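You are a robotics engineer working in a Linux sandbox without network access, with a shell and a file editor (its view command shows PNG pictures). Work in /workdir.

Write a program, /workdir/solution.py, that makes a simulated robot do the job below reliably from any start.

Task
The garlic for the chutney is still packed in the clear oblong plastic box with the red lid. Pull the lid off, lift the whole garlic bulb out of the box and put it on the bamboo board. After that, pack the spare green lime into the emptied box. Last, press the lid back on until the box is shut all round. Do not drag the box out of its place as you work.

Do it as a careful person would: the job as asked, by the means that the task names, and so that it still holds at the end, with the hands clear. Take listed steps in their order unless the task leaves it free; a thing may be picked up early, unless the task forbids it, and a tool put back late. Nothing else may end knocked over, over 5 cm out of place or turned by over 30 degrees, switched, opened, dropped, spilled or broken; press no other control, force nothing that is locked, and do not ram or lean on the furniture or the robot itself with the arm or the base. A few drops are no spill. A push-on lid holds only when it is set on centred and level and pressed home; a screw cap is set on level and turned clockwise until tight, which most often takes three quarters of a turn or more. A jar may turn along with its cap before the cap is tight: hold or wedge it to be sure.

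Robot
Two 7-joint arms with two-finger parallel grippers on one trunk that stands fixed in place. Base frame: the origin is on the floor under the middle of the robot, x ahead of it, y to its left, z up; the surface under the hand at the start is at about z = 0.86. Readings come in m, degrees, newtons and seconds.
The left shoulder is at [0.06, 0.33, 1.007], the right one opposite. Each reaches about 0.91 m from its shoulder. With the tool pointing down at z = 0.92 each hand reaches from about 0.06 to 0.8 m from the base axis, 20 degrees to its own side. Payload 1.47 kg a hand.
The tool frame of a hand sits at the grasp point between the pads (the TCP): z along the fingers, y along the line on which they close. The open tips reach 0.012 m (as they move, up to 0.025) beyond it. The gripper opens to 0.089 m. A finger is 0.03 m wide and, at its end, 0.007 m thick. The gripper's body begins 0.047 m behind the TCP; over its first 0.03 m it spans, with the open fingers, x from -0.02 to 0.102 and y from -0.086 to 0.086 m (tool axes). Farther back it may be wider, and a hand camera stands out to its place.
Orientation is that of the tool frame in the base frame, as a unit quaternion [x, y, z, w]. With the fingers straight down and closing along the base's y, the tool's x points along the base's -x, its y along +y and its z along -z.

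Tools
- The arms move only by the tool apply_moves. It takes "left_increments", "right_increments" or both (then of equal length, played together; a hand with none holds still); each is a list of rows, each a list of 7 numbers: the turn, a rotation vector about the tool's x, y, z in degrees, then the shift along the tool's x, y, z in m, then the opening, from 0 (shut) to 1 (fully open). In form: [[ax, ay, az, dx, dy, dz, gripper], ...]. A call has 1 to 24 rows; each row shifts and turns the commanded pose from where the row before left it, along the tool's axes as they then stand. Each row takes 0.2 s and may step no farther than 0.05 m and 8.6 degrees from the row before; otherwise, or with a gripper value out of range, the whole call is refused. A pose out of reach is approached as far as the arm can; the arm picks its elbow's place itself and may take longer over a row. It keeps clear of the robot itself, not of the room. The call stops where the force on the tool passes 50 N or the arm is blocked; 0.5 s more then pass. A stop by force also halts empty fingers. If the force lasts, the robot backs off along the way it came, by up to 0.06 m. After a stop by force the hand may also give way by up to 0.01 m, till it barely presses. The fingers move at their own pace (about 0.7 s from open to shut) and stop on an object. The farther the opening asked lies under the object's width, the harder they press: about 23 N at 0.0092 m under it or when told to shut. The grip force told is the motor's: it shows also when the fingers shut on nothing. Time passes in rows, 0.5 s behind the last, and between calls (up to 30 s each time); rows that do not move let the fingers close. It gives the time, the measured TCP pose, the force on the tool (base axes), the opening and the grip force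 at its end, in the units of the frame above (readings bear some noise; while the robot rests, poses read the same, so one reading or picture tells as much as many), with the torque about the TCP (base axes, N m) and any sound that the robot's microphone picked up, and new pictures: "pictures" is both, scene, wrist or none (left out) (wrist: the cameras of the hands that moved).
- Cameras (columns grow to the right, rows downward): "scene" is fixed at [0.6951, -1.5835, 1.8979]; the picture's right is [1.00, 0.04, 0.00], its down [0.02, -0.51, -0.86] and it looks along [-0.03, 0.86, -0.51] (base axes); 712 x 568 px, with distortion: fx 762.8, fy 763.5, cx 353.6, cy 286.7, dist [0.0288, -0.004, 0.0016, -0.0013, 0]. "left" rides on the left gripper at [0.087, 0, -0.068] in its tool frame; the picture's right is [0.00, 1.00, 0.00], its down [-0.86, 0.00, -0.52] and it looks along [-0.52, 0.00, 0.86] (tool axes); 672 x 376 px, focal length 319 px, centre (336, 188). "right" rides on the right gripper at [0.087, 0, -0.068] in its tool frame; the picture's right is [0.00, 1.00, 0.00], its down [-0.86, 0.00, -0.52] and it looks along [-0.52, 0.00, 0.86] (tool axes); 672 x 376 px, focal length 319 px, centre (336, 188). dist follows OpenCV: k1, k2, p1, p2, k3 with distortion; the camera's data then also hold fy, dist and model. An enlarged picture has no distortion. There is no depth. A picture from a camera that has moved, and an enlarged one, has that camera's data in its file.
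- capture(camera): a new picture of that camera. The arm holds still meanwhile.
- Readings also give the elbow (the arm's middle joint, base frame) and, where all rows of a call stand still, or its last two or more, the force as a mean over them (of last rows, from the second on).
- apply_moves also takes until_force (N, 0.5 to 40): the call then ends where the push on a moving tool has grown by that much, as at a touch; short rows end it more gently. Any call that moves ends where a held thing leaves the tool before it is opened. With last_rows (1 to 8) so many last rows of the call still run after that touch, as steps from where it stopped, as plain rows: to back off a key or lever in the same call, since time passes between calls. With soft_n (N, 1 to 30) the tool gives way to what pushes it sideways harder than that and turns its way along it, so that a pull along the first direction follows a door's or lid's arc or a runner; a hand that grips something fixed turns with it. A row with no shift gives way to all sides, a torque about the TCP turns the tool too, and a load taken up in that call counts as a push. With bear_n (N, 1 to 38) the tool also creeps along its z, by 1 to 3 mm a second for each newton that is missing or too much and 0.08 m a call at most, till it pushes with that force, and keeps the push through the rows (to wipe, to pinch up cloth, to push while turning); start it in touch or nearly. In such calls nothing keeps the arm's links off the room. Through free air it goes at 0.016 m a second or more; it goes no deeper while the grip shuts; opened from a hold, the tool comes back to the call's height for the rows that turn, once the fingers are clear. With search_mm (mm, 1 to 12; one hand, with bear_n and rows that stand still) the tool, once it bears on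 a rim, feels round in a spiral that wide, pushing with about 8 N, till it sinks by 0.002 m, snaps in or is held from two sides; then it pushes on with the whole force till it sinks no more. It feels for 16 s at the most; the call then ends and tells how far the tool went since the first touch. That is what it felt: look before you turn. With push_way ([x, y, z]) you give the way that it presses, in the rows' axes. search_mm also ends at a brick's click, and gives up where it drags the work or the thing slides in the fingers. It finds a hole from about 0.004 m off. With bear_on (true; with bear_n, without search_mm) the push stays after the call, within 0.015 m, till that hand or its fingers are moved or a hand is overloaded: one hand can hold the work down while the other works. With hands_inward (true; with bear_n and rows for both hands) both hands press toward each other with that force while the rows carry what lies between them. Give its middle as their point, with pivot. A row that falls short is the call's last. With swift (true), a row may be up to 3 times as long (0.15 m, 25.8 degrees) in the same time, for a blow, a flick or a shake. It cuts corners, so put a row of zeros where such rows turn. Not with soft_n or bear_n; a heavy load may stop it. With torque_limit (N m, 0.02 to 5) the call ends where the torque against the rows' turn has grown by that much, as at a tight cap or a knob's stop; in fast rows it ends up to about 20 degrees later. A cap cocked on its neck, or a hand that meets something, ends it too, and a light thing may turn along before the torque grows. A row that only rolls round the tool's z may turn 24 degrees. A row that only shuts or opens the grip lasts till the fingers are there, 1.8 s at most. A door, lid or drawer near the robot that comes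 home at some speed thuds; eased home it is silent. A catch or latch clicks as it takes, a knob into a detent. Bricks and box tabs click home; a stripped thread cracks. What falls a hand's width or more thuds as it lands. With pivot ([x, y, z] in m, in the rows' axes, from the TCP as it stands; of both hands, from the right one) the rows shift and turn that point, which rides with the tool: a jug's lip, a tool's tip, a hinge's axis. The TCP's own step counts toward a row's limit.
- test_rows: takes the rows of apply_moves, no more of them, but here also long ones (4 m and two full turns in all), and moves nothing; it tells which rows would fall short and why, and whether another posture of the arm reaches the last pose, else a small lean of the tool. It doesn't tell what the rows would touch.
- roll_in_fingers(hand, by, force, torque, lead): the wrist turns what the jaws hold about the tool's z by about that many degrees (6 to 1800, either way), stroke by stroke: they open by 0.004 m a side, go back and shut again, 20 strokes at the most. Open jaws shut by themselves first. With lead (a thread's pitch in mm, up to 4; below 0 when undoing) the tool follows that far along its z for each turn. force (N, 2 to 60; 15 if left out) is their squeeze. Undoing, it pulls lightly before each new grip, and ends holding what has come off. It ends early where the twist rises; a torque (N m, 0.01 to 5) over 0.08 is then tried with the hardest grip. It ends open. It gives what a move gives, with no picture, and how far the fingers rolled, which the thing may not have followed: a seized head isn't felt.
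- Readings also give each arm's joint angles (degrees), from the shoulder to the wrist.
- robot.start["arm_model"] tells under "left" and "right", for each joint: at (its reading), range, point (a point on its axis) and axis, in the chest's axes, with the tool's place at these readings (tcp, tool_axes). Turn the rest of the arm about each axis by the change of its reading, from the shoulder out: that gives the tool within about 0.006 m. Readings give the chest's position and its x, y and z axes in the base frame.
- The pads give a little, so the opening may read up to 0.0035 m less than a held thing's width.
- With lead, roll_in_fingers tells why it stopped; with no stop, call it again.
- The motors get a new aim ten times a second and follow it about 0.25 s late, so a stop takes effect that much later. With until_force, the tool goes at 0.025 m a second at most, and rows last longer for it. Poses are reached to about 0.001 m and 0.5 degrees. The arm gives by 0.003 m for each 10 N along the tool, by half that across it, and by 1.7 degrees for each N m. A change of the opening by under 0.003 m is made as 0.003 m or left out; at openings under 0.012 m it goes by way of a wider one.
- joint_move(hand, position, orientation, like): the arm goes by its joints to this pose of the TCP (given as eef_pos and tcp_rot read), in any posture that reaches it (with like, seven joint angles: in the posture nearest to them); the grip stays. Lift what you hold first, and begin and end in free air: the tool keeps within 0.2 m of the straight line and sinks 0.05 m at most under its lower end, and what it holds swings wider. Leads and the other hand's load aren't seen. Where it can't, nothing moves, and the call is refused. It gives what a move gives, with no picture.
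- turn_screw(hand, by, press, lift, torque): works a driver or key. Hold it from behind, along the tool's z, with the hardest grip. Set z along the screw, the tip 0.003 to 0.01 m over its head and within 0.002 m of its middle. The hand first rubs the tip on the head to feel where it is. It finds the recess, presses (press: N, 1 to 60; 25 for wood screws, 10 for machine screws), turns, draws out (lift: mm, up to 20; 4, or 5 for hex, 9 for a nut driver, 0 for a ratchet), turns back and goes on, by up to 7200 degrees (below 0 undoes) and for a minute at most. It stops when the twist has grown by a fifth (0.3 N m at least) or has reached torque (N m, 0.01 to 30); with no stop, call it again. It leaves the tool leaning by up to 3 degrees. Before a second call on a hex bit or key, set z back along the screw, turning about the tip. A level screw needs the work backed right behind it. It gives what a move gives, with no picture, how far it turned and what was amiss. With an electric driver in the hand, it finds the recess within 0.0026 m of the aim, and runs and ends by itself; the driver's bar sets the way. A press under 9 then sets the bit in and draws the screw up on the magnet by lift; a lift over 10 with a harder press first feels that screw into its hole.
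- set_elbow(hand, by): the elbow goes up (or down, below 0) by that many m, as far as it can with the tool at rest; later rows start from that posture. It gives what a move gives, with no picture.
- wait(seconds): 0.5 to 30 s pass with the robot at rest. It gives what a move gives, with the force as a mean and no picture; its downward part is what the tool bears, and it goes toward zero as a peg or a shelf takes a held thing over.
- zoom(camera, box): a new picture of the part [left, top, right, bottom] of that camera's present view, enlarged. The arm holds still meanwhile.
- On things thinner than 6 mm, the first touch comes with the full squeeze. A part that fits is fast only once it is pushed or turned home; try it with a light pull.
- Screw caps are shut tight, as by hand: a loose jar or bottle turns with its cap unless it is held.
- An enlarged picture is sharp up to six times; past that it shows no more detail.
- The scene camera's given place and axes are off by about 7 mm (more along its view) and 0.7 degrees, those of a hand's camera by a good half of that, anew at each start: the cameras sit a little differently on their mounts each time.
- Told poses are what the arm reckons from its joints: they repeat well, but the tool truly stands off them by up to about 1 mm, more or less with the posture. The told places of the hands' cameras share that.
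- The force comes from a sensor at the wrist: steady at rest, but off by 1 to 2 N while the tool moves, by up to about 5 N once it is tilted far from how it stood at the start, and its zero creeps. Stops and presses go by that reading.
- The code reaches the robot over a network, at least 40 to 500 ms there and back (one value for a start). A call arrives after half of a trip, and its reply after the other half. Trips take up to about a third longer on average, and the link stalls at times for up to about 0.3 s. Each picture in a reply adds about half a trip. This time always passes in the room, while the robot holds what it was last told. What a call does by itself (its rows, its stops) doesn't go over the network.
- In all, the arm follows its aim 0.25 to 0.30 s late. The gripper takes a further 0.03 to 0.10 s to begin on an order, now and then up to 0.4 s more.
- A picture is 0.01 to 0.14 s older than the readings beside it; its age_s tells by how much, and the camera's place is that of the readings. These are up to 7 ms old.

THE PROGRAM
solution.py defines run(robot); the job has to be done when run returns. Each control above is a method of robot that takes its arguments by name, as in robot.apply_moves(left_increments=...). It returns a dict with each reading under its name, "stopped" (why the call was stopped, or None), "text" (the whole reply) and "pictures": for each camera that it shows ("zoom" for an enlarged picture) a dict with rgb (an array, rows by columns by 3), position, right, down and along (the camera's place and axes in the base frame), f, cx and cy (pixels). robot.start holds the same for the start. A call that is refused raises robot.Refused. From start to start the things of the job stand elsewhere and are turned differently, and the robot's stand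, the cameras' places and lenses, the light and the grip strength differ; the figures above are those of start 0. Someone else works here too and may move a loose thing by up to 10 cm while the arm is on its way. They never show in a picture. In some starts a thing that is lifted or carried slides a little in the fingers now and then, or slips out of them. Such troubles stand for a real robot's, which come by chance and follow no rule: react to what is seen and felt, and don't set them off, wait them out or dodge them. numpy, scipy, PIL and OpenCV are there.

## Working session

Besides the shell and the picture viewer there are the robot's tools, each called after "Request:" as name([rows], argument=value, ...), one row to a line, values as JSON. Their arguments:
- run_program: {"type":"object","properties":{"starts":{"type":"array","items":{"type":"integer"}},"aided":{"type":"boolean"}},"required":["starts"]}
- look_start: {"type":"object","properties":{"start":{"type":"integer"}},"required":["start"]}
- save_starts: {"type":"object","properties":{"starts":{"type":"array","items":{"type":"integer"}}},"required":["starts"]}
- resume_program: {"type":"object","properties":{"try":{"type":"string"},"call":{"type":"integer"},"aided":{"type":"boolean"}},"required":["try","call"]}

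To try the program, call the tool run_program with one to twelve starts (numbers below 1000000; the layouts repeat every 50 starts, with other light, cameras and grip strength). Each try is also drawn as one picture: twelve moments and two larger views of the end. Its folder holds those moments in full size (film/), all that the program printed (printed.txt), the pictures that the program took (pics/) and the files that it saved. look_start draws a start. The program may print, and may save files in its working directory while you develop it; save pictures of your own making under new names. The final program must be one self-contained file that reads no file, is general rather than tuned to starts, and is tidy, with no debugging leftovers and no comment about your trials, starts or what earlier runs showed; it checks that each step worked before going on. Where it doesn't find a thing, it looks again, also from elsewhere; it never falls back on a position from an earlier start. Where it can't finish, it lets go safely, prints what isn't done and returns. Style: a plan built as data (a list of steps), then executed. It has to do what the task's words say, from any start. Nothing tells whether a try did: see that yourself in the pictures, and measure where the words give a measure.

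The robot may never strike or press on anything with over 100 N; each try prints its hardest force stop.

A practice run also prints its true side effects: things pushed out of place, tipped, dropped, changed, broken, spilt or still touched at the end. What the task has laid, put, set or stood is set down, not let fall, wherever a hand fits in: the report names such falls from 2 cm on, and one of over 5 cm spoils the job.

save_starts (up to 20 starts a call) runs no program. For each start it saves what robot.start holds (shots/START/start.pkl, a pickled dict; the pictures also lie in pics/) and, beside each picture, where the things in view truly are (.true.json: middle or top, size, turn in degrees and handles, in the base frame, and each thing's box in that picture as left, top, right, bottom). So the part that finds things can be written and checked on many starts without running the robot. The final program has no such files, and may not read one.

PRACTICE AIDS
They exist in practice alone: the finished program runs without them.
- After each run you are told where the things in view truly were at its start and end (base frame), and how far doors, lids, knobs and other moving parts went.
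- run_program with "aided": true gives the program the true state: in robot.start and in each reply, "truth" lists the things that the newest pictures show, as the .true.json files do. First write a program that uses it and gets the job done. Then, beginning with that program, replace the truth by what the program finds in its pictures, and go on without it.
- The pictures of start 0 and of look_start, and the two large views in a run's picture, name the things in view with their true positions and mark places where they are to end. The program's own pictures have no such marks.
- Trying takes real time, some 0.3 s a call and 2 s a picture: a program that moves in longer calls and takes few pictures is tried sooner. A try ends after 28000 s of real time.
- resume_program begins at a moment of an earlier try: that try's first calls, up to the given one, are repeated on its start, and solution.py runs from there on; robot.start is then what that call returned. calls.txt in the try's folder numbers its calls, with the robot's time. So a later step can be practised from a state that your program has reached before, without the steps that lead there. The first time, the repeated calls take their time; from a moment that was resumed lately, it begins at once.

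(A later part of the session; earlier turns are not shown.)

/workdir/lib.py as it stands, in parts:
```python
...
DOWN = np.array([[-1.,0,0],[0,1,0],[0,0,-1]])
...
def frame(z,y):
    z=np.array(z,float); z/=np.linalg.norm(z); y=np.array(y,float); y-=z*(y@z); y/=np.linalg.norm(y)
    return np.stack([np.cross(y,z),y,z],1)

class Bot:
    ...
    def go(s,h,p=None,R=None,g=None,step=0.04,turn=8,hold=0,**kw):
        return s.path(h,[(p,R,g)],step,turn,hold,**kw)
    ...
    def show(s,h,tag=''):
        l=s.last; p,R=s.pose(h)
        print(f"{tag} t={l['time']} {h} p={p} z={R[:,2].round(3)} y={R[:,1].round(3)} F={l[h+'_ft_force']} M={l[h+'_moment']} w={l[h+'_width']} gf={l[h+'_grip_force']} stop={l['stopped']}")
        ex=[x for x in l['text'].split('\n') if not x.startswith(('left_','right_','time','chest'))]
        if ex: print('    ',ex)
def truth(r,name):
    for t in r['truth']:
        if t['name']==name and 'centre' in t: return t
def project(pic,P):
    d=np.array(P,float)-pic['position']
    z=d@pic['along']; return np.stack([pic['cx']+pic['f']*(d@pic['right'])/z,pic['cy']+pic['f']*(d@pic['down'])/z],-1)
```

```bash
cd /workdir; ls runs/003_start0 runs/003_start0/*/; cat runs/003_start0/printed.txt | cut -c1-400 | head -50; cat runs/003_start0/calls.txt | cut -c1-200
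```

```text
runs/003_start0:
calls.txt
film
film.png
pics
printed.txt
solution.py

runs/003_start0/film/:
00_0s.png
01_0s.png
02_5s.png
03_5s.png
04_10s.png
05_10s.png
06_15s.png
07_15s.png
08_17s.png
09_17s.png
10_17s.png
11_17s.png

runs/003_start0/pics/:
000_left.json
000_left.png
000_right.json
000_right.png
000_scene.json
000_scene.png
001_zoom.json
001_zoom.png
003_right.json
003_right.png
013_right.json
013_right.png
013_scene.json
013_scene.png
014_right.json
014_right.png
014_scene.json
014_scene.png
[{'name': 'food box', 'centre': [0.53, -0.02, 0.89], 'size': [0.162, 0.09, 0.061], 'yaw': 0.0, 'tilt': 0, 'foot_top_z': [0.86, 0.921]}, {'name': 'garlic bulb', 'centre': [0.529, -0.021, 0.89], 'size': [0.056, 0.056, 0.052], 'yaw': -90.0, 'tilt': 3, 'foot_top_z': [0.862, 0.918]}, {'name': 'bamboo board', 'centre': [0.813, -0.165, 0.869], 'size': [0.46, 0.31, 0.018], 'yaw': -94.0, 'tilt': 0, 'foot_t
 t=2.3 left p=[0.3616 0.2376 1.1882] z=[ 0.    -0.004 -1.   ] y=[-0.006  1.    -0.004] F=[-0.1, -0.3, 0.3] M=[0.05, -0.01, 0.0] w=0.0888 gf=0.1 stop=stopped in row 4 (left hand): the arm was blocked; the commanded pose is now the measured one
     ["left joints allow a turn about the tool's z of: [90.0, -360.0]", 'the left upper arm leant on something, up to 19 N', 'stops so far: 1', 'stopped in row 4 (left hand): the arm was blocked; the commanded pose is now the measured one']
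 t=5.2 right p=[ 0.5999 -0.02    1.049 ] z=[-0.002 -0.002 -1.   ] y=[-0.     1.    -0.002] F=[0.2, -0.2, -0.1] M=[0.04, 0.01, 0.0] w=0.0888 gf=0.2 stop=None
     ["right joints allow a turn about the tool's z of: [350.0, -20.0]", 'the left upper arm leant on something, up to 12 N', 'stops so far: 1']
time: 5.2
left_eef_pos: [0.3614, 0.2375, 1.1886]
left_tcp_rot: [-0.003, 1.0, -0.002, 0.001]
left_ft_force: [0.0, -0.2, 0.1]
left_moment: [0.03, -0.01, 0.0]
left_width: 0.0888
left_grip_force: 0.2
left_joint angles: [53.8, -29.9, -23.2, 104.7, -11.5, 102.7, -148.9]
left_elbow: [0.015, 0.4261, 1.285]
right_eef_pos: [0.5999, -0.02, 1.049]
right_tcp_rot: [0.0, 1.0, -0.001, -0.001]
right_ft_force: [0.2, -0.2, -0.1]
right_moment: [0.04, 0.01, 0.0]
right_width: 0.0888
right_grip_force: 0.2
right_joint angles: [48.2, 36.1, -32.5, 57.5, 18.4, 91.0, -158.7]
right_elbow: [0.2198, -0.1931, 1.2178]
right joints allow a turn about the tool's z of: [350.0, -20.0]
the left upper arm leant on something, up to 12 N
chest position: [0.0, -0.0003, 1.007]
chest axes: [[1.0, 0.0001, -0.0001], [-0.0001, 1.0, 0.0004], [0.0001, -0.0004, 1.0]]
stops so far: 1
dict_keys(['stopped', 'text', 'time', 'left_eef_pos', 'left_tcp_rot', 'left_ft_force', 'left_moment', 'left_width', 'left_grip_force', 'left_joint angles', 'left_elbow', 'right_eef_pos', 'right_tcp_rot', 'right_ft_force', 'right_moment', 'right_width', 'right_grip_force', 'right_joint angles', 'right_elbow', "right joints allow a turn about the tool's z of", 'the left upper arm leant on something,
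 t=7.8 right p=[ 0.4493 -0.1997  1.0998] z=[ 0.002  0.002 -1.   ] y=[-0.     1.     0.002] F=[-0.1, -0.1, 0.8] M=[0.01, 0.01, -0.02] w=0.0888 gf=0.1 stop=None
     ["right joints allow a turn about the tool's z of: [330.0, -70.0]", 'the left upper arm leant on something, up to 23 N', 'stops so far: 1']
[[-0.          1.          0.        ]
 [ 0.86601905  0.          0.500011  ]
 [ 0.500011    0.         -0.86601905]]
[[-0.         -1.          0.        ]
 [-0.86601905  0.          0.500011  ]
 [-0.500011    0.         -0.86601905]]
[1, 0, 0] [0, 0.5, -0.866] [-0.          0.86601905  0.500011  ] every row is in reach
[1, 0, 0] [0, 0.9, -0.3] [-0.          0.31622777  0.9486833 ] every row is in reach
[1, 0, 0] [0, 1, 0] [0. 0. 1.] every row is in reach
[-1, 0, 0] [0, 0.5, -0.866] [-0.         -0.86601905 -0.500011  ] right hand would fall short: row 9, 10, 11, 12 (row 9: joint 7 at its end (1 is at the shoulder); short by 0.005 m and 3.0 degrees; another posture of the arm reaches the last pose)
[-1, 0, 0] [0, 0.9, -0.3] [-0.         -0.31622777 -0.9486833 ] right hand would fall short: row 9, 10, 11, 12, 13 (row 9: joint 2, 7 at its end (1 is at the shoulder); short by 0.006 m and 3.0 degrees; another posture of the arm reaches the last pose)
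[-1, 0, 0] [0, 1, 0] [ 0.  0. -1.] right hand would fall short: row 10, 11, 12, 13, 14, 15 (row 10: joint 2, 7 at its end (1 is at the shoulder); short by 0.005 m and 3.0 degrees; another posture of the arm reaches the last pose)
 t=14.7 right p=[ 0.5306 -0.1602  1.0009] z=[-0.001  0.954 -0.299] y=[ 1.     0.001 -0.001] F=[-1.4, 0.6, 0.1] M=[-0.05, -0.08, -0.22] w=0.0888 gf=0.2 stop=None
     ["right joints allow a turn about the tool's z of: [300.0, -40.0]", 'the left upper arm leant on something, up to 10 N', 'stops so far: 1']
 t=16.8 right p=[ 0.53   -0.14    0.9289] z=[-0.001  0.954 -0.301] y=[1.    0.001 0.001] F=[-1.7, 0.6, 0.3] M=[-0.08, -0.1, -0.25] w=0.0888 gf=0.1 stop=None
     ["right joints allow a turn about the tool's z of: [310.0, -30.0]", 'the left upper arm leant on something, up to 11 N', 'stops so far: 1']
1 0.4 s zoom
2 2.3 s apply_moves
3 5.2 s apply_moves
4 7.8 s apply_moves
5 8.3 s test_rows
6 8.7 s test_rows
7 9.2 s test_rows
8 9.7 s test_rows
9 10.2 s test_rows
10 10.7 s test_rows
11 14.7 s apply_moves
12 16.8 s apply_moves
```

View /workdir/runs/003_start0/film.png

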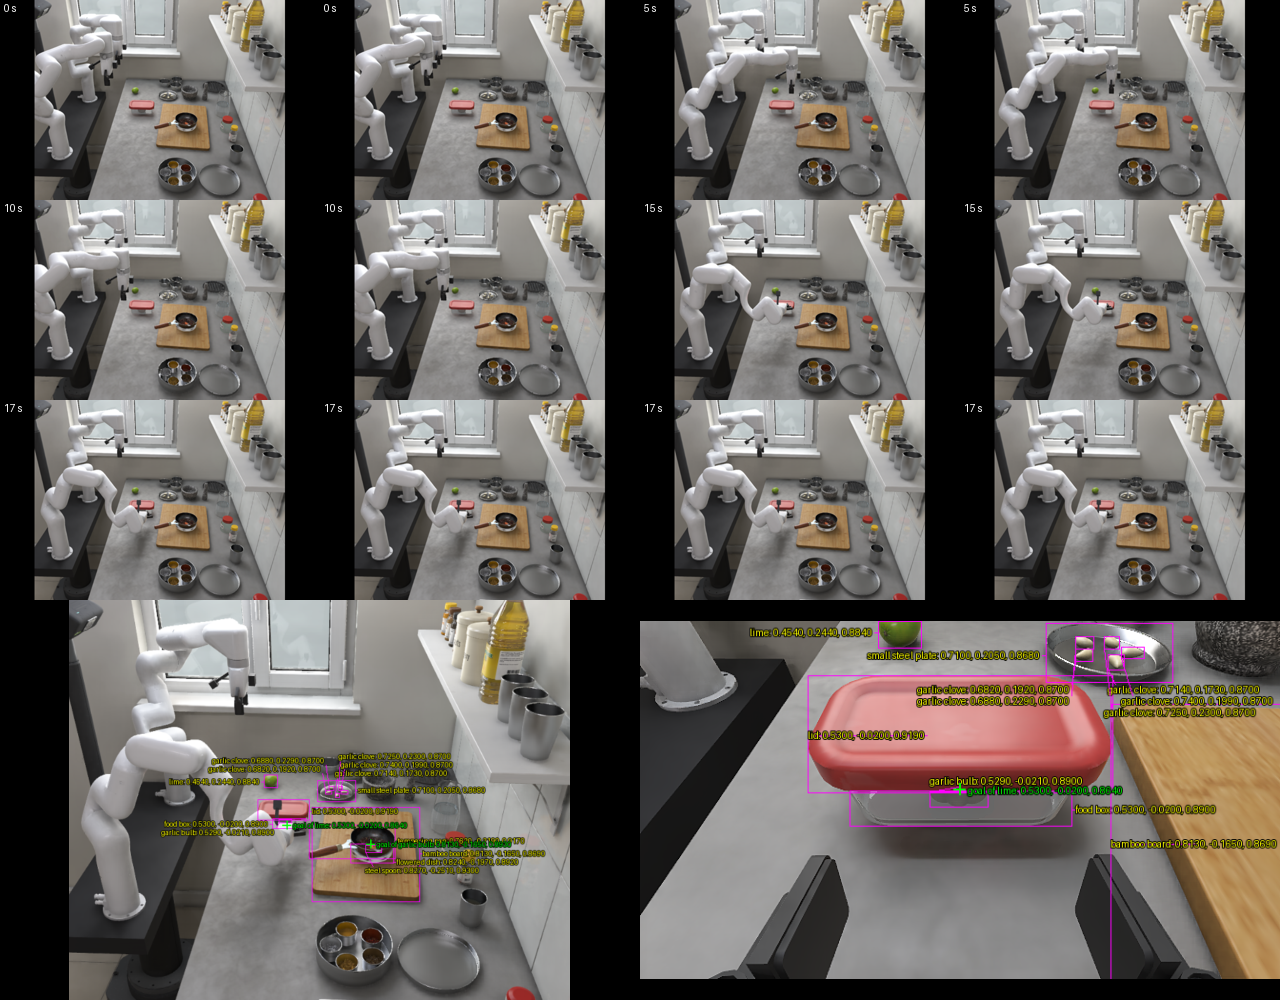

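View /workdir/runs/003_start0/pics/001_zoom.png

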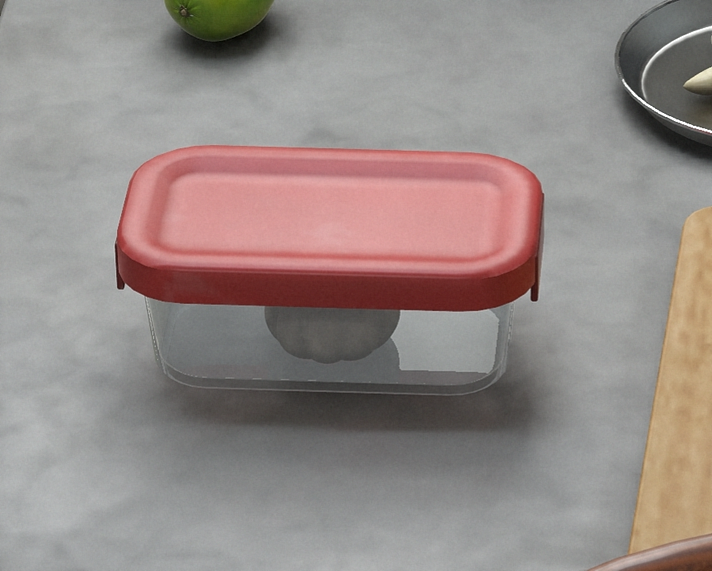

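View /workdir/runs/003_start0/pics/003_right.png

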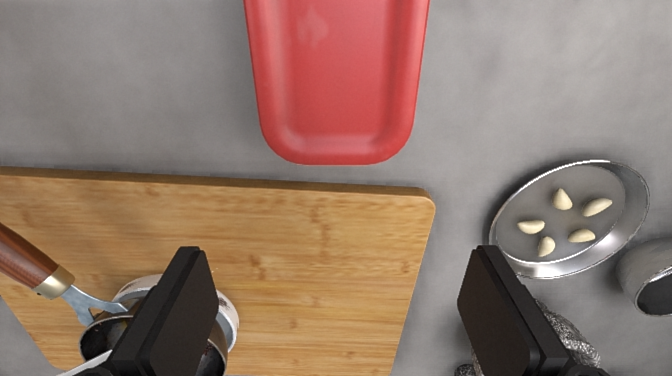

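View /workdir/runs/003_start0/pics/014_right.png

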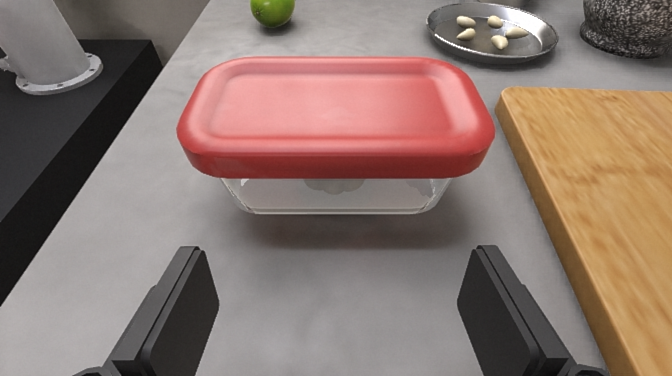

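View /workdir/runs/003_start0/pics/014_scene.png

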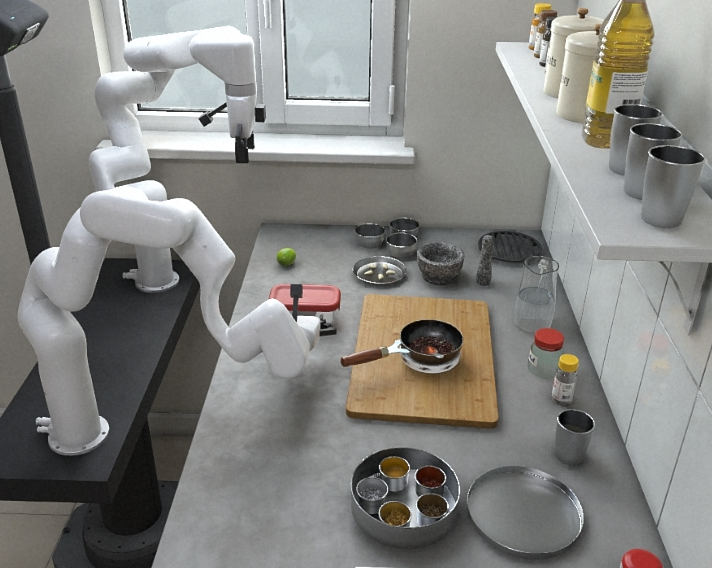

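View /workdir/m1.png

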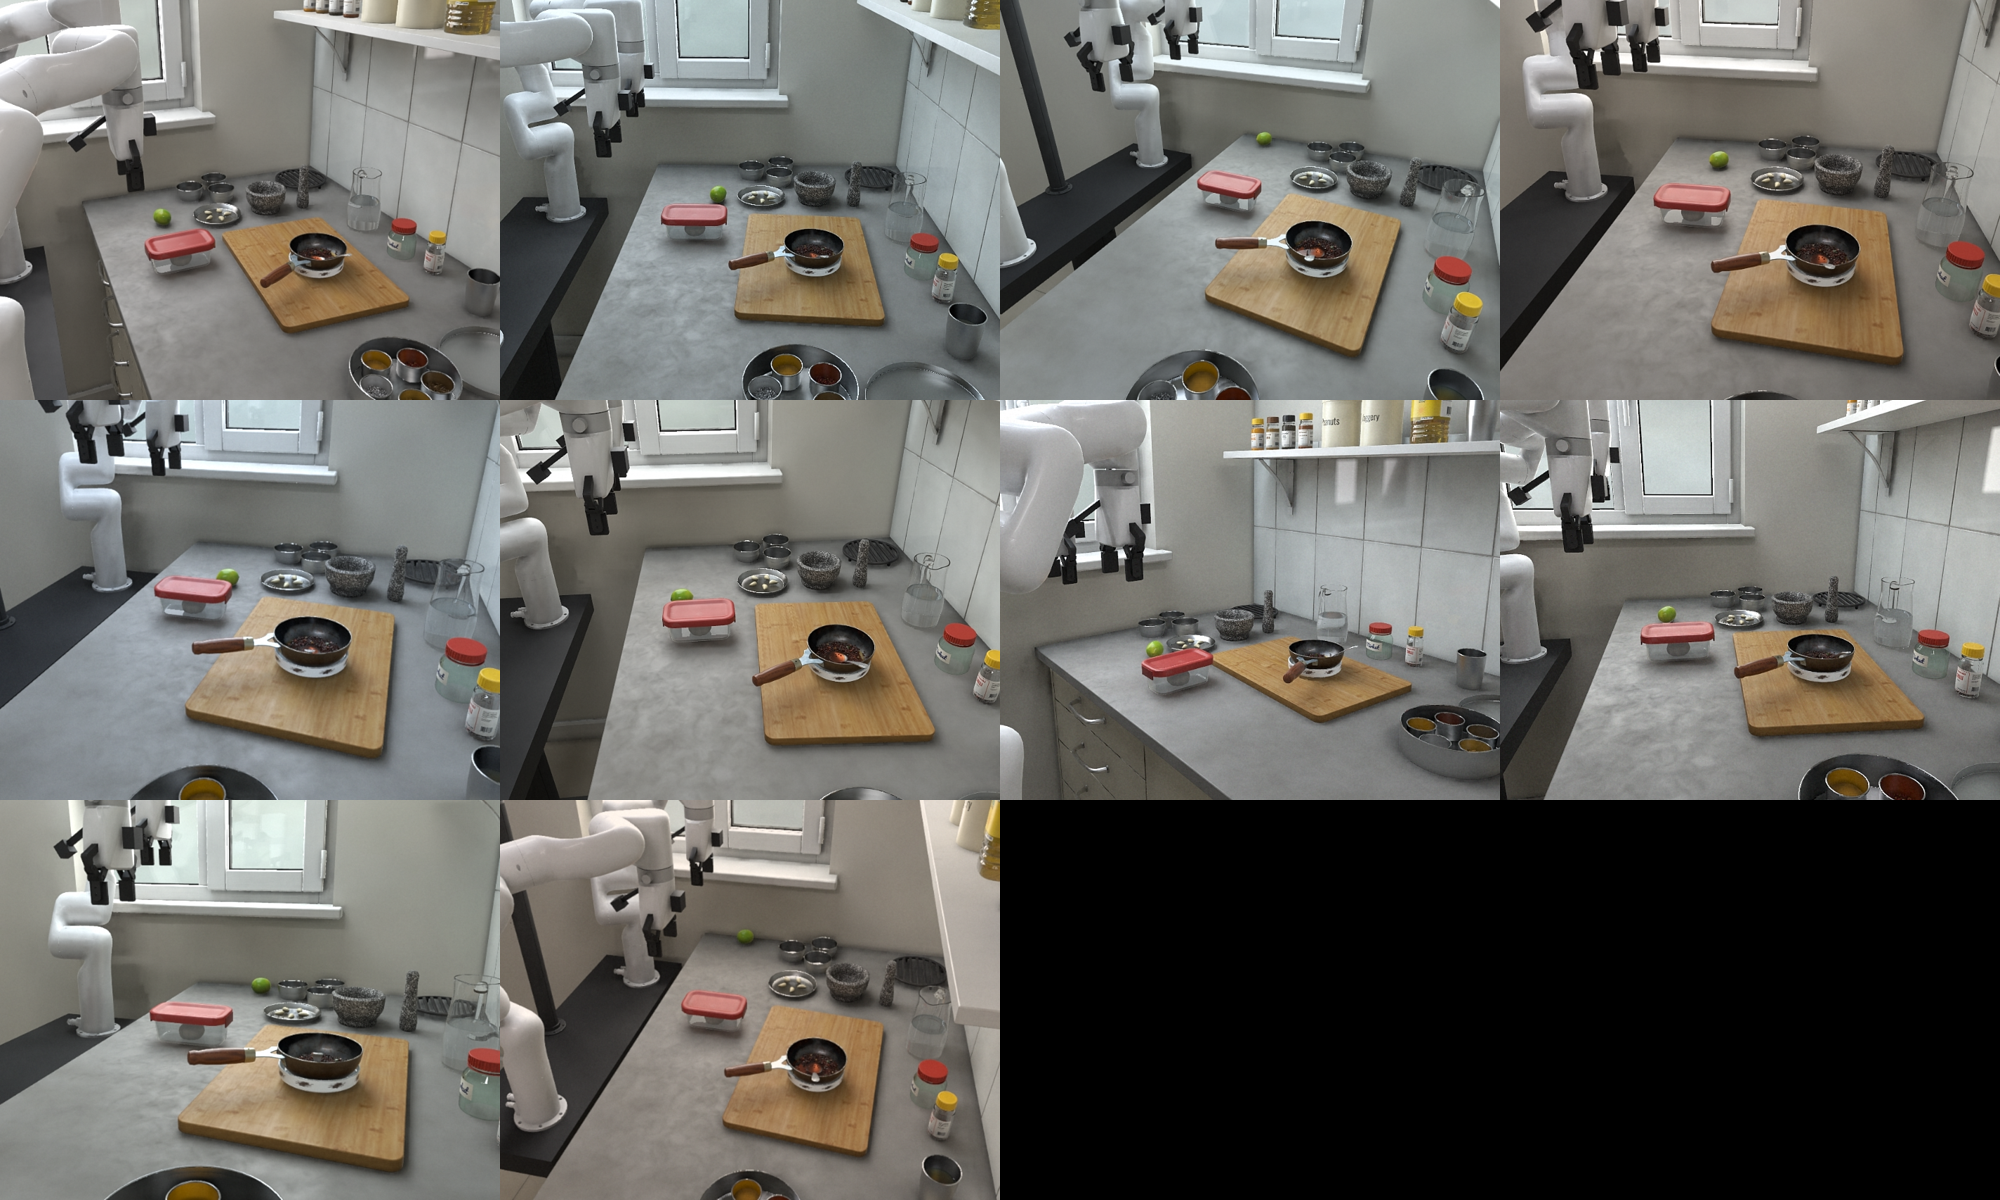

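```bash
cd /workdir; cat > e2.py <<'E'
def run(robot):
    b=Bot(robot)
    c=np.array(truth(robot.start,'lid')['centre'])
    s=robot.start['pictures']['scene']; u,v=project(s,c-[0,0,.02])
    robot.zoom(camera='scene',box=[u-70,v-56,u+70,v+56])
    u,v=project(s,c-[0.07,0,.01])
    robot.zoom(camera='scene',box=[u-40,v-32,u+40,v+32])
    # probe the top of the lid
    b.go('right',c+[0,0,0.06],DOWN,g=0,hold=2)
    for dx,dy in [(0,0),(0,-0.02),(0,-0.03),(0,-0.04),(0,-0.048),(-0.075,0)]:
        b.go('right',c+[dx,dy,0.045],DOWN)
        r=b.go('right',c+[dx,dy,0.0],DOWN,step=0.002,until_force=2)
        b.last=robot.wait(seconds=0.5); b.show('right',f'touch {dx} {dy}')
        b.go('right',c+[dx,dy,0.045],DOWN)
    b.go('right',c+[0,-0.12,0.045],DOWN)
    b.go('right',c+[0,-0.12,-0.02],DOWN)
    r=b.go('right',c+[0,-0.12,-0.06],DOWN,step=0.002,until_force=2)
    b.last=robot.wait(seconds=0.5); b.show('right',f'touch table')
    b.go('right',c+[0,-0.12,0.1],DOWN)
E
cat lib.py e2.py > solution.py
```

```text
(no output)
```

Request:
run_program(starts=[2], aided=true)

```text
start 2: the program ran to its end; ended at 42 s after 32 calls; force stops 0; side effects: none; picture: runs/004_start2/film.png
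truly, at the start (base frame, m): food box middle [0.53, -0.02, 0.89], turned 0.0 degrees; garlic bulb middle [0.529, -0.021, 0.89], turned -90.0 degrees; bamboo board middle [0.813, -0.165, 0.869], turned -94.0 degrees; lime middle [0.501, 0.151, 0.884]; food box top [0.53, -0.02, 0.864], turned 0.0 degrees; lid middle [0.53, -0.02, 0.919], turned 0.0 degrees
truly, at the end (base frame, m): food box middle [0.531, -0.019, 0.89], turned 0.0 degrees; garlic bulb middle [0.531, -0.02, 0.89], turned -90.0 degrees; bamboo board middle [0.813, -0.165, 0.869], turned -94.0 degrees; lime middle [0.501, 0.151, 0.884]; food box top [0.531, -0.019, 0.864], turned 0.0 degrees; lid middle [0.531, -0.019, 0.919], turned 0.0 degrees; tempering pan middle [0.762, -0.219, 0.917], turned -90.0 degrees; steel spoon middle [0.827, -0.251, 0.93], turned -84.0 degrees; flowered dish middle [0.824, -0.197, 0.892], turned -90.0 degrees; garlic clove middle [0.714, 0.173, 0.87], turned -90.0 degrees; garlic clove middle [0.682, 0.192, 0.87], turned -142.0 degrees; small steel plate middle [0.71, 0.205, 0.868], turned -90.0 degrees; garlic clove middle [0.74, 0.199, 0.87], turned 2.0 degrees; garlic clove middle [0.688, 0.229, 0.87], turned 126.0 degrees; garlic clove middle [0.725, 0.23, 0.87], turned 94.0 degrees
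truly, parts that move: top left counter drawer slides from 0 (shut) to 705 (open) mm: 0 at the start, 0 to 0 on the way, 0 at the end
[-0.2, -0.1, -0.2] M=[0.02, -0.04, 0.0] w=0.0 gf=16.4 stop=None
     ["right joints allow a turn about the tool's z of: [320.0, -30.0]"]
 t=33.0 right p=[ 0.4543 -0.0199  0.952 ] z=[-0.002  0.006 -1.   ] y=[-0.002  1.     0.006] F=[-0.4, -0.1, 0.7] M=[-0.05, -0.02, 0.0] w=0.0 gf=16.0 stop=stopped in row 8 (right hand): the force on the tool changed by as much as was asked; the commanded pose now lies on the row's line, as far along as the tool got
     ["right joints allow a turn about the tool's z of: [320.0, -30.0]", "stopped in row 8 (right hand): the force on the tool changed by as much as was asked; the commanded pose now lies on the row's line, as far along as the tool got"]
touch -0.075 0 t=34.1 right p=[ 0.4543 -0.0198  0.952 ] z=[-0.     0.006 -1.   ] y=[-0.002  1.     0.006] F=[-0.3, 0.0, 0.3] M=[-0.04, -0.03, 0.0] w=0.0 gf=16.4 stop=None
 t=35.0 right p=[ 0.4545 -0.0203  0.9636] z=[-0.002 -0.006 -1.   ] y=[-0.     1.    -0.006] F=[0.0, 0.3, -0.1] M=[-0.05, -0.02, 0.0] w=0.0 gf=17.2 stop=None
     ["right joints allow a turn about the tool's z of: [320.0, -30.0]"]
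 t=36.4 right p=[ 0.5307 -0.1388  0.9638] z=[ 0.004  0.006 -1.   ] y=[-0.002  1.     0.006] F=[-0.2, 0.5, 0.0] M=[-0.06, -0.04, -0.01] w=0.0 gf=16.0 stop=None
     ["right joints allow a turn about the tool's z of: [360.0, -10.0]"]
 t=37.4 right p=[ 0.5298 -0.1409  0.8996] z=[ 0.    -0.002 -1.   ] y=[ 0.     1.    -0.002] F=[0.0, 0.2, 0.2] M=[-0.03, -0.01, 0.0] w=0.0 gf=16.2 stop=None
     ["right joints allow a turn about the tool's z of: [360.0, -10.0]"]
 t=39.9 right p=[ 0.5301 -0.1409  0.8841] z=[ 0.    -0.002 -1.   ] y=[ 0.     1.    -0.002] F=[0.2, 0.3, 0.5] M=[-0.02, -0.01, 0.0] w=0.0 gf=16.7 stop=stopped in row 10 (right hand): the force on the tool changed by as much as was asked; the commanded pose now lies on the row's line, as far along as the tool got
     ["right joints allow a turn about the tool's z of: [360.0, -10.0]", "stopped in row 10 (right hand): the force on the tool changed by as much as was asked; the commanded pose now lies on the row's line, as far along as the tool got"]
touch table t=41.0 right p=[ 0.53   -0.141   0.8841] z=[ 0.    -0.002 -1.   ] y=[ 0.     1.    -0.002] F=[-0.2, 0.0, 0.2] M=[-0.01, -0.02, 0.0] w=0.0 gf=16.3 stop=None
 t=42.5 right p=[ 0.5292 -0.1404  1.0189] z=[-0.004  0.002 -1.   ] y=[0.    1.    0.002] F=[0.1, 0.2, -0.5] M=[-0.03, 0.01, 0.01] w=0.0 gf=16.4 stop=None
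     ["right joints allow a turn about the tool's z of: [360.0, -10.0]"]
```

```bash
cd /workdir; grep touch runs/004_start2/printed.txt | grep -v "^ " | cut -c1-200
```

```text
touch 0 0 t=7.7 right p=[ 0.53   -0.0201  0.9481] z=[ 0.002  0.    -1.   ] y=[0. 1. 0.] F=[-0.1, 0.0, 0.6] M=[0.01, -0.02, -0.01] w=0.0 gf=14.3 stop=None
touch 0 -0.02 t=13.3 right p=[ 0.5298 -0.0399  0.9482] z=[ 0.  0. -1.] y=[0. 1. 0.] F=[-0.2, 0.0, 0.3] M=[-0.01, -0.01, 0.0] w=0.0 gf=14.4 stop=None
touch 0 -0.03 t=18.8 right p=[ 0.5294 -0.0502  0.9483] z=[-0.008 -0.    -1.   ] y=[-0.002  1.     0.   ] F=[-0.2, -0.1, 0.1] M=[0.02, -0.03, 0.0] w=0.0 gf=14.5 stop=None
touch 0 -0.04 t=23.8 right p=[ 0.5297 -0.0594  0.9519] z=[-0.002  0.    -1.   ] y=[ 0.006  1.    -0.   ] F=[-0.1, -0.1, 0.3] M=[0.0, -0.03, 0.0] w=0.0 gf=16.2 stop=None
touch 0 -0.048 t=28.7 right p=[ 0.53   -0.0683  0.9521] z=[ 0.002 -0.004 -1.   ] y=[ 0.002  1.    -0.004] F=[-0.2, -0.1, 0.2] M=[0.01, -0.01, 0.01] w=0.0 gf=16.5 stop=None
touch -0.075 0 t=34.1 right p=[ 0.4543 -0.0198  0.952 ] z=[-0.     0.006 -1.   ] y=[-0.002  1.     0.006] F=[-0.3, 0.0, 0.3] M=[-0.04, -0.03, 0.0] w=0.0 gf=16.4 stop=None
touch table t=41.0 right p=[ 0.53   -0.141   0.8841] z=[ 0.    -0.002 -1.   ] y=[ 0.     1.    -0.002] F=[-0.2, 0.0, 0.2] M=[-0.01, -0.02, 0.0] w=0.0 gf=16.3 stop=None
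```

View /workdir/runs/004_start2/pics/001_zoom.png

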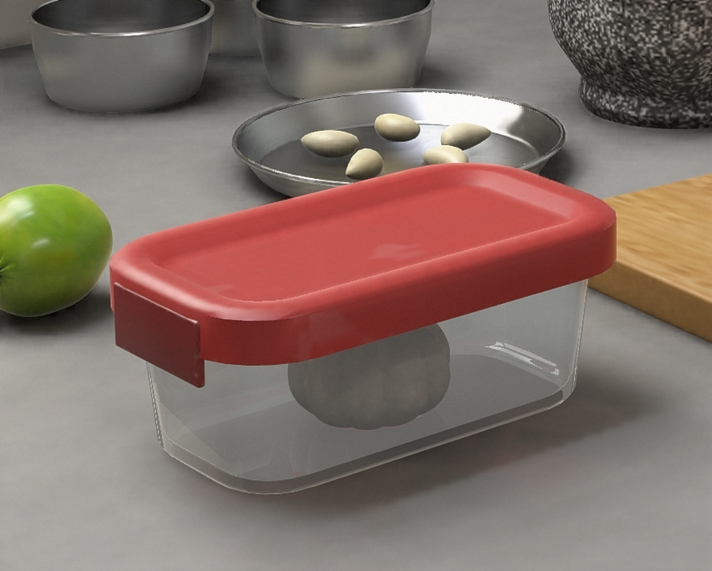

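View /workdir/runs/004_start2/pics/002_zoom.png

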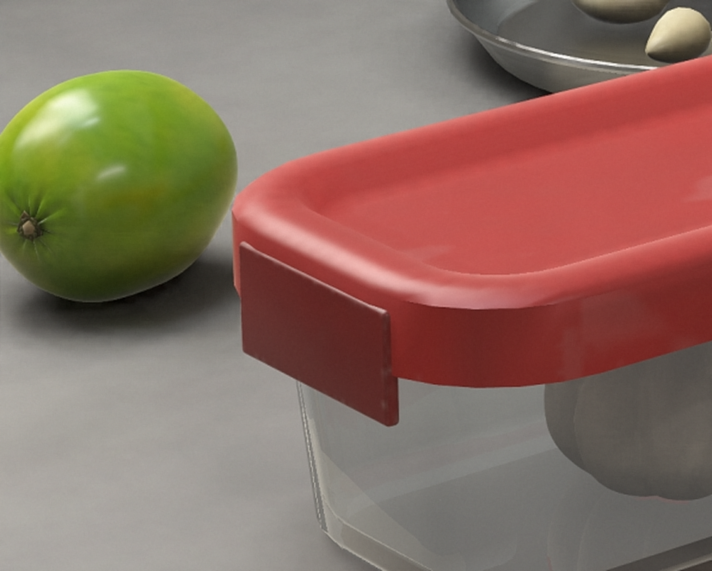

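```bash
cd /workdir; cat > geo.py <<'E'
import pickle,json,numpy as np,cv2
def load(s): return pickle.load(open(f'/workdir/shots/{s}/start.pkl','rb'))
def tr(s,name,cam='scene'):
    for t in json.load(open(f'/workdir/shots/{s}/pics/000_{cam}.true.json'))['things']:
        if t['name']==name and 'centre' in t: return t
def ray(p,u,v):
    K=np.array([[p['f'],0,p['cx']],[0,p.get('fy',p['f']),p['cy']],[0,0,1]])
    x,y=cv2.undistortPoints(np.array([[[u,v]]],float),K,np.array(p.get('dist',np.zeros(5)),float))[0,0]
    d=x*np.array(p['right'])+y*np.array(p['down'])+np.array(p['along']); return np.array(p['position']),d/np.linalg.norm(d)
def tri(rays):
    A=sum(np.eye(3)-np.outer(d,d) for o,d in rays); b=sum((np.eye(3)-np.outer(d,d))@o for o,d in rays)
    return np.linalg.solve(A,b)
def hit(p,u,v,z):
    o,d=ray(p,u,v); return o+d*(z-o[2])/d[2]
E
python3 - <<'E'
from geo import *
p=load(0)['pictures']['scene']
print('corner',hit(p,261,224,.86),hit(p,545,228,.86),'front',hit(p,153,566,.86))
def rr(s,u,v,m=True):
    p=load(s)['pictures']['scene']; h,w=p['rgb'].shape[:2]
    if m: u=u%500*w/500; v=v%400*h/400
    o,d=ray(p,u,v); c=np.array(tr(s,'lid')['centre']); c[2]=0
    return o-c,d
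print('sill right end top front (rel. box)',tri([rr(0,414,150,False),rr(10,215,116),rr(11,788,98),rr(12,1368,84),rr(13,1817,72),rr(14,336,474),rr(16,1171,552),rr(18,342,908),rr(19,836,879)]))
print('sill left', tri([rr(0,98,141,False),rr(8,25,907)]))
for s in range(30): print(s,load(s)['pictures']['scene']['rgb'].shape,load(s)['pictures']['scene']['f'],load(s)['pictures']['left']['f'],load(s)['left_elbow'],load(s)['left_joint angles'])
E
```

```text
corner [0.33587586 0.51093913 0.86      ] [1.20098852 0.51489056 0.86      ] front [ 0.33695904 -0.75137493  0.86      ]
sill right end top front (rel. box) [0.26074765 0.49294113 1.10261303]
sill left [-0.6832014   0.61184524  1.08823764]
0 (568, 712, 3) 762.8 318.7 [0.0408, 0.3919, 1.298] [57.5, -21.7, -19.2, 102.9, -7.0, 97.7, -141.3]
1 (568, 712, 3) 567.7 318.7 [0.0271, 0.4029, 1.2941] [54.4, -25.0, -17.6, 105.0, -7.4, 98.9, -142.8]
2 (568, 712, 3) 567.8 318.7 [0.033, 0.383, 1.2991] [50.4, -21.2, -14.4, 99.7, -5.3, 100.9, -144.1]
3 (568, 712, 3) 611.8 318.7 [0.0329, 0.404, 1.294] [57.3, -24.5, -19.4, 108.0, -7.9, 95.1, -141.2]
4 (568, 712, 3) 610.5 318.7 [0.0551, 0.3541, 1.3042] [49.2, -14.0, -13.1, 85.2, -3.4, 108.3, -144.8]
5 (568, 712, 3) 762.8 318.7 [0.0409, 0.3641, 1.302] [46.1, -17.3, -11.2, 91.1, -3.5, 105.8, -145.6]
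6 (568, 712, 3) 612.3 318.7 [0.018, 0.395, 1.2938] [48.1, -24.8, -13.8, 100.6, -5.8, 103.4, -145.9]
7 (568, 712, 3) 677.8 318.7 [0.0589, 0.3929, 1.2979] [67.4, -20.6, -25.9, 97.6, -9.0, 101.0, -138.8]
8 (568, 712, 3) 632.1 318.7 [0.0101, 0.4321, 1.2821] [55.4, -31.8, -18.8, 107.6, -10.2, 102.6, -142.9]
9 (568, 712, 3) 762.8 318.7 [0.0321, 0.377, 1.3002] [48.0, -20.3, -11.8, 107.4, -4.2, 92.5, -143.3]
10 (568, 712, 3) 762.8 318.7 [0.0609, 0.342, 1.3039] [45.7, -11.6, -9.5, 85.1, -2.0, 106.3, -144.2]
11 (568, 712, 3) 762.8 318.7 [0.022, 0.3817, 1.2981] [44.9, -22.4, -10.3, 106.9, -3.9, 95.1, -145.1]
12 (568, 712, 3) 568.8 318.7 [0.054, 0.386, 1.2989] [62.5, -19.6, -22.8, 92.8, -7.7, 105.2, -141.2]
13 (568, 712, 3) 661.5 318.7 [0.044, 0.433, 1.2861] [68.2, -29.2, -26.1, 103.9, -12.7, 102.5, -137.8]
14 (568, 712, 3) 671.0 318.7 [0.059, 0.4021, 1.2959] [69.8, -22.3, -27.6, 103.8, -10.2, 96.1, -137.1]
15 (568, 712, 3) 658.6 318.7 [0.0461, 0.3682, 1.302] [51.0, -17.2, -14.4, 92.7, -4.4, 103.9, -143.8]
16 (568, 712, 3) 762.8 318.7 [0.0341, 0.4117, 1.2919] [59.8, -25.8, -21.3, 110.8, -9.1, 93.5, -140.0]
17 (568, 712, 3) 613.0 318.7 [0.0361, 0.3951, 1.297] [55.7, -22.7, -18.6, 94.2, -7.5, 107.3, -143.8]
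18 (568, 712, 3) 693.1 318.7 [0.066, 0.4551, 1.2772] [80.4, -33.0, -30.9, 94.8, -17.7, 113.4, -133.4]
19 (568, 712, 3) 762.8 318.7 [0.055, 0.3961, 1.2969] [65.8, -21.4, -24.9, 94.6, -9.1, 104.6, -140.0]
20 (568, 712, 3) 637.6 318.7 [0.059, 0.397, 1.2969] [68.7, -21.4, -26.9, 100.5, -9.6, 98.7, -138.0]
21 (568, 712, 3) 558.3 318.7 [0.0741, 0.3339, 1.304] [52.3, -8.8, -14.5, 80.1, -2.3, 108.2, -142.8]
22 (568, 712, 3) 762.8 318.7 [0.023, 0.4111, 1.291] [54.7, -26.7, -18.2, 97.2, -8.6, 108.3, -144.3]
23 (568, 712, 3) 590.8 318.7 [0.0149, 0.4321, 1.2829] [57.1, -31.3, -19.6, 101.2, -10.6, 108.3, -143.2]
24 (568, 712, 3) 618.3 318.7 [0.0248, 0.3781, 1.299] [44.9, -21.3, -10.2, 104.8, -3.7, 96.3, -145.0]
25 (568, 712, 3) 595.7 318.7 [0.0521, 0.3619, 1.3031] [52.4, -15.7, -14.3, 97.7, -3.9, 97.5, -141.8]
26 (568, 712, 3) 689.3 318.7 [0.031, 0.4151, 1.2912] [58.8, -26.7, -20.8, 112.7, -9.2, 92.5, -140.3]
27 (568, 712, 3) 599.7 318.7 [0.0612, 0.3369, 1.305] [42.9, -10.9, -6.6, 86.1, -1.4, 104.7, -143.9]
28 (568, 712, 3) 762.8 318.7 [0.0171, 0.4241, 1.286] [56.0, -29.7, -19.3, 109.4, -9.4, 98.7, -142.1]
29 (568, 712, 3) 671.8 318.7 [0.0599, 0.343, 1.3038] [46.9, -11.9, -10.0, 87.7, -2.2, 104.0, -143.4]
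```

```bash
cd /workdir; cat > kin.py <<'E'
from scipy.optimize import least_squares
class Kin:
    def __init__(s,start,h):
        m=start['arm_model'][h]; s.at=np.array(m['at']); s.pt=np.array(m['point'])+start['chest position']; s.ax=np.array(m['axis'])
        s.tcp=np.array(m['tcp'])+start['chest position']; s.R=np.array(m['tool_axes']).T; s.lim=np.array(m['range'])
    def fk(s,q):
        Rs=Rot.from_rotvec(s.ax*np.radians(np.array(q)-s.at)[:,None]).as_matrix()
        R=np.eye(3); t=np.zeros(3); pts=[]; axs=[]
        for Ri,p,a in zip(Rs,s.pt,s.ax):
            pts.append(R@p+t); axs.append(R@a); t=t+R@(p-Ri@p); R=R@Ri
        return R@s.tcp+t,R@s.R,np.array(pts),np.array(axs)
    def ik(s,p,R,q0,w=None):
        q0=np.array(q0,float); w=np.ones(7) if w is None else np.array(w)
        def f(q):
            a,B,_,_=s.fk(q)
            return np.r_[(a-p)*1000,Rot.from_matrix(R.T@B).as_rotvec()*300,(q-q0)*w*0.01]
        r=least_squares(f,np.clip(q0,s.lim[:,0]+4,s.lim[:,1]-4),bounds=(s.lim[:,0]+3,s.lim[:,1]-3))
        return r.x,np.linalg.norm(r.fun[:6])
E
cat > t1.py <<'E'
exec(open('lib.py').read()); exec(open('kin.py').read())
from geo import *
np.set_printoptions(precision=3,suppress=True,linewidth=200)
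st=load(0)
K=Kin(st,'left')
print(K.fk([53.8, -29.9, -23.2, 104.7, -11.5, 102.7, -148.9]))
rng=np.random.default_rng(0)
for h in('left',):
  K=Kin(st,h)
  for bx,by in[(0.38,0.03),(0.43,-0.02),(0.58,-0.02)]:
    R=frame([np.cos(.2),0,-np.sin(.2)],[0,-1,0]); p=np.array([bx-0.045,by,0.885])
    print(h,bx,by)
    seen=[]
    for i in range(25):
        q0=np.array([60,0,0,100,0,90,0.])+rng.normal(size=7)*[30,20,30,20,90,70,90]
        q,e=K.ik(p,R,q0)
        if e<1:
            a=K.fk(q); print(q.round(0),a[2][3],a[2][5])
E
python3 t1.py
```

```text
(array([0.361, 0.238, 1.189]), array([[-1.   , -0.005,  0.002],
       [-0.005,  1.   , -0.004],
       [-0.002, -0.004, -1.   ]]), array([[ 0.06 ,  0.33 ,  1.007],
       [ 0.06 ,  0.33 ,  1.007],
       [-0.026,  0.448,  1.261],
       [ 0.015,  0.426,  1.285],
       [ 0.295,  0.277,  1.435],
       [ 0.295,  0.277,  1.435],
       [ 0.361,  0.238,  1.339]]), array([[ 0.   ,  0.   , -1.   ],
       [ 0.807,  0.591,  0.   ],
       [ 0.294, -0.402, -0.867],
       [ 0.54 ,  0.818, -0.196],
       [-0.837,  0.499, -0.223],
       [ 0.512,  0.859, -0.002],
       [-0.002,  0.004,  1.   ]]))
left 0.38 0.03
[ 61.   6.  19. 153. -96.  77. 158.] [0.082 0.254 1.294] [0.107 0.058 1.003]
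[ 92.  39.  -5. 142.  88. -75.   0.] [0.055 0.105 1.202] [0.078 0.03  0.859]
[   2. -113.  117.  154.   74.   33.   50.] [-0.202  0.292  0.87 ] [0.083 0.088 0.886]
[106.  41. -18. 142.  92. -67.   0.] [0.012 0.105 1.196] [0.078 0.03  0.859]
[-19. -32.  99. 154. -82.  46. 158.] [-0.076  0.227  1.251] [0.107 0.059 1.003]
[ 166. -102. -107.  161.  172.  148.   96.] [0.347 0.35  0.931] [0.095 0.105 0.942]
[ 84.   5.  -4. 153. -95.  75. 158.] [0.072 0.252 1.294] [0.107 0.058 1.003]
[117.  44. -28. 141.  96. -59.  -0.] [-0.027  0.108  1.185] [0.078 0.029 0.859]
[ 99.   6. -19. 153. -94.  74. 158.] [0.065 0.251 1.294] [0.107 0.058 1.003]
[ 91.  39.  -4. 142.  88. -76.   0.] [0.061 0.105 1.202] [0.078 0.03  0.859]
[ 156.   92.  -82.  132. -154.  -24. -105.] [-0.185  0.162  0.989] [ 0.097 -0.043  0.954]
[ 154.   87.  -77.  131. -172.  -23.  -87.] [-0.183  0.158  1.009] [ 0.092 -0.046  0.93 ]
[ 157.  103.  -90.  136. -127.  -30. -134.] [-0.183  0.172  0.939] [ 0.104 -0.025  0.985]
[ 49.   6.  32. 153. -96.  79. 158.] [0.089 0.255 1.294] [0.107 0.058 1.003]
[ -6. -95. 114. 157.  52.  16.  64.] [-0.223  0.253  0.958] [0.087 0.098 0.902]
[-15. 107.  71. 161. 163. 147.  90.] [0.339 0.355 0.907] [0.093 0.106 0.934]
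[ 154.   87.  -77.  131. -172.  -23.  -87.] [-0.183  0.158  1.009] [ 0.092 -0.046  0.93 ]
[-22. -25. 101. 153. -85.  53. 158.] [-0.046  0.232  1.267] [0.107 0.058 1.003]
[ 85.  39.   1. 141.  86. -79.   0.] [0.078 0.106 1.202] [0.078 0.03  0.859]
[ 158.  109.  -93.  138. -119.  -35. -141.] [-0.177  0.176  0.914] [ 0.105 -0.018  0.992]
[ -5. -97. 115. 157.  55.  18.  62.] [-0.223  0.257  0.949] [0.086 0.097 0.899]
[ 72.   5.   8. 153. -95.  76. 158.] [0.077 0.253 1.294] [0.107 0.058 1.003]
[ 157.  102.  -89.  136. -130.  -29. -131.] [-0.184  0.171  0.947] [ 0.103 -0.028  0.982]
[-18. 115.  67. 160. 148. 143.  79.] [0.319 0.365 0.864] [0.09  0.104 0.92 ]
left 0.43 -0.02
[ -19. -108.  110.  143.   71.   21.   47.] [-0.181  0.193  0.898] [0.133 0.035 0.883]
[  71.   13.    2.  142. -101.   73.  155.] [0.096 0.217 1.28 ] [0.157 0.012 1.001]
[  83.   14.  -10.  142. -100.   71.  155.] [0.084 0.213 1.28 ] [0.157 0.012 1.002]
[ 143.   99.  -90.  122. -134.  -27. -127.] [-0.139  0.114  0.959] [ 0.152 -0.081  0.979]
[  85.   14.  -12.  142. -100.   70.  156.] [0.082 0.213 1.28 ] [0.157 0.011 1.002]
[156.  94. -70. 146.  45.   9.  64.] [-0.187  0.167  0.971] [0.137 0.048 0.902]
[  19.   23.   56.  143. -108.   89.  152.] [0.179 0.244 1.266] [0.156 0.016 0.999]
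[ 56.  47.  24. 127.  72. -92. -14.] [0.18  0.115 1.174] [ 0.128 -0.038  0.862]
[ -38.  -94.   95.  120. -151.  -24. -111.] [-0.139  0.11   0.982] [ 0.149 -0.091  0.961]
[-13. 105.  78. 150. 172. 137.  93.] [0.345 0.343 0.922] [0.144 0.056 0.938]
[  24.   20.   51.  143. -107.   86.  152.] [0.166 0.239 1.27 ] [0.156 0.015 1.   ]
[ 142.   92.  -82.  119. -159.  -23. -102.] [-0.138  0.108  0.992] [ 0.146 -0.094  0.95 ]
[105.  16. -32. 142. -97.  65. 156.] [0.056 0.205 1.277] [0.157 0.011 1.002]
[  58.   14.   15.  142. -102.   76.  155.] [0.111 0.222 1.28 ] [0.157 0.013 1.001]
[ 141.   89.  -78.  118. -172.  -22.  -89.] [-0.136  0.106  1.003] [ 0.143 -0.096  0.933]
[  31.   18.   43.  142. -106.   83.  153.] [0.149 0.234 1.274] [0.157 0.014 1.   ]
[  47.   15.   27.  142. -103.   78.  154.] [0.125 0.226 1.278] [0.157 0.013 1.001]
[127.  61. -48. 127. 107. -39. -14.] [-0.075  0.089  1.118] [ 0.128 -0.038  0.862]
[-15. 113.  76. 149. 160. 135.  83.] [0.329 0.349 0.881] [0.141 0.055 0.925]
[122.  56. -43. 128. 101. -45. -10.] [-0.051  0.087  1.138] [ 0.128 -0.034  0.861]
[-23. -98. 110. 145.  56.  12.  57.] [-0.187  0.173  0.95 ] [0.135 0.043 0.893]
[-24. -92. 109. 147.  40.   7.  68.] [-0.186  0.165  0.98 ] [0.137 0.05  0.906]
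[  52.   14.   21.  142. -103.   77.  154.] [0.118 0.224 1.279] [0.157 0.013 1.001]
[  81.   13.   -8.  142. -100.   71.  155.] [0.086 0.214 1.28 ] [0.157 0.012 1.002]
left 0.58 -0.02
[ 95.  57. -39. 118.  75. -45.  -2.] [0.07  0.059 1.13 ] [ 0.278 -0.022  0.86 ]
[-26. 107.  82. 134. 172. 110.  87.] [0.332 0.404 0.913] [0.292 0.056 0.93 ]
[  28.   25.   25.  128. -123.   69.  149.] [0.195 0.233 1.254] [0.306 0.019 0.998]
[  15.   28.   40.  129. -126.   75.  146.] [0.22  0.254 1.246] [0.306 0.023 0.996]
[  56.   23.   -5.  127. -118.   60.  154.] [0.153 0.198 1.257] [0.307 0.013 1.001]
[  44.   23.    8.  127. -120.   64.  152.] [0.171 0.212 1.257] [0.306 0.016 1.   ]
[ 80.  51. -23. 116.  71. -57.  -8.] [0.124 0.08  1.156] [ 0.278 -0.031  0.86 ]
[-26. 107.  82. 134. 172. 110.  87.] [0.332 0.404 0.913] [0.292 0.056 0.93 ]
[-27. 115.  83. 134. 165. 108.  81.] [0.318 0.402 0.877] [0.291 0.055 0.922]
[-63. -82. 116. 125.  69. -16.  27.] [-0.032  0.048  1.026] [0.28  0.015 0.868]
[116.  89. -76. 105. 172. -11. -77.] [-0.022  0.044  1.001] [ 0.29  -0.094  0.918]
[  48.   23.    4.  127. -119.   63.  153.] [0.164 0.207 1.257] [0.307 0.015 1.   ]
[  77.   25.  -26.  126. -115.   53.  157.] [0.121 0.172 1.252] [0.307 0.009 1.003]
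[  48.   23.    4.  127. -119.   63.  153.] [0.164 0.207 1.257] [0.307 0.015 1.   ]
[ 93.  57. -38. 118.  75. -46.  -2.] [0.076 0.061 1.134] [ 0.278 -0.023  0.86 ]
[ 34.  54.  30. 111.  53. -86. -29.] [0.263 0.161 1.144] [ 0.28  -0.057  0.869]
[   8.   31.   47.  129. -128.   78.  144.] [0.236 0.267 1.239] [0.305 0.025 0.994]
[ 154. -107.  -98.  134.  172.  110.   87.] [0.332 0.404 0.913] [0.292 0.056 0.93 ]
[128. 115. -78. 122. 103.  16.  15.] [-0.06   0.092  0.874] [ 0.279 -0.001  0.862]
[  52.   23.    0.  127. -119.   62.  153.] [0.159 0.203 1.257] [0.307 0.014 1.   ]
[ 59.  48.   1. 114.  64. -71. -17.] [0.19  0.114 1.165] [ 0.279 -0.042  0.863]
[ 62.  48.  -2. 115.  65. -69. -15.] [0.181 0.109 1.165] [ 0.279 -0.04   0.862]
[ 92.  56. -36. 118.  74. -47.  -3.] [0.081 0.063 1.137] [ 0.278 -0.024  0.86 ]
[  41.   23.   12.  128. -120.   65.  151.] [0.175 0.216 1.257] [0.306 0.016 0.999]
[  27.   25.   27.  128. -123.   70.  149.] [0.197 0.234 1.253] [0.306 0.019 0.998]
```

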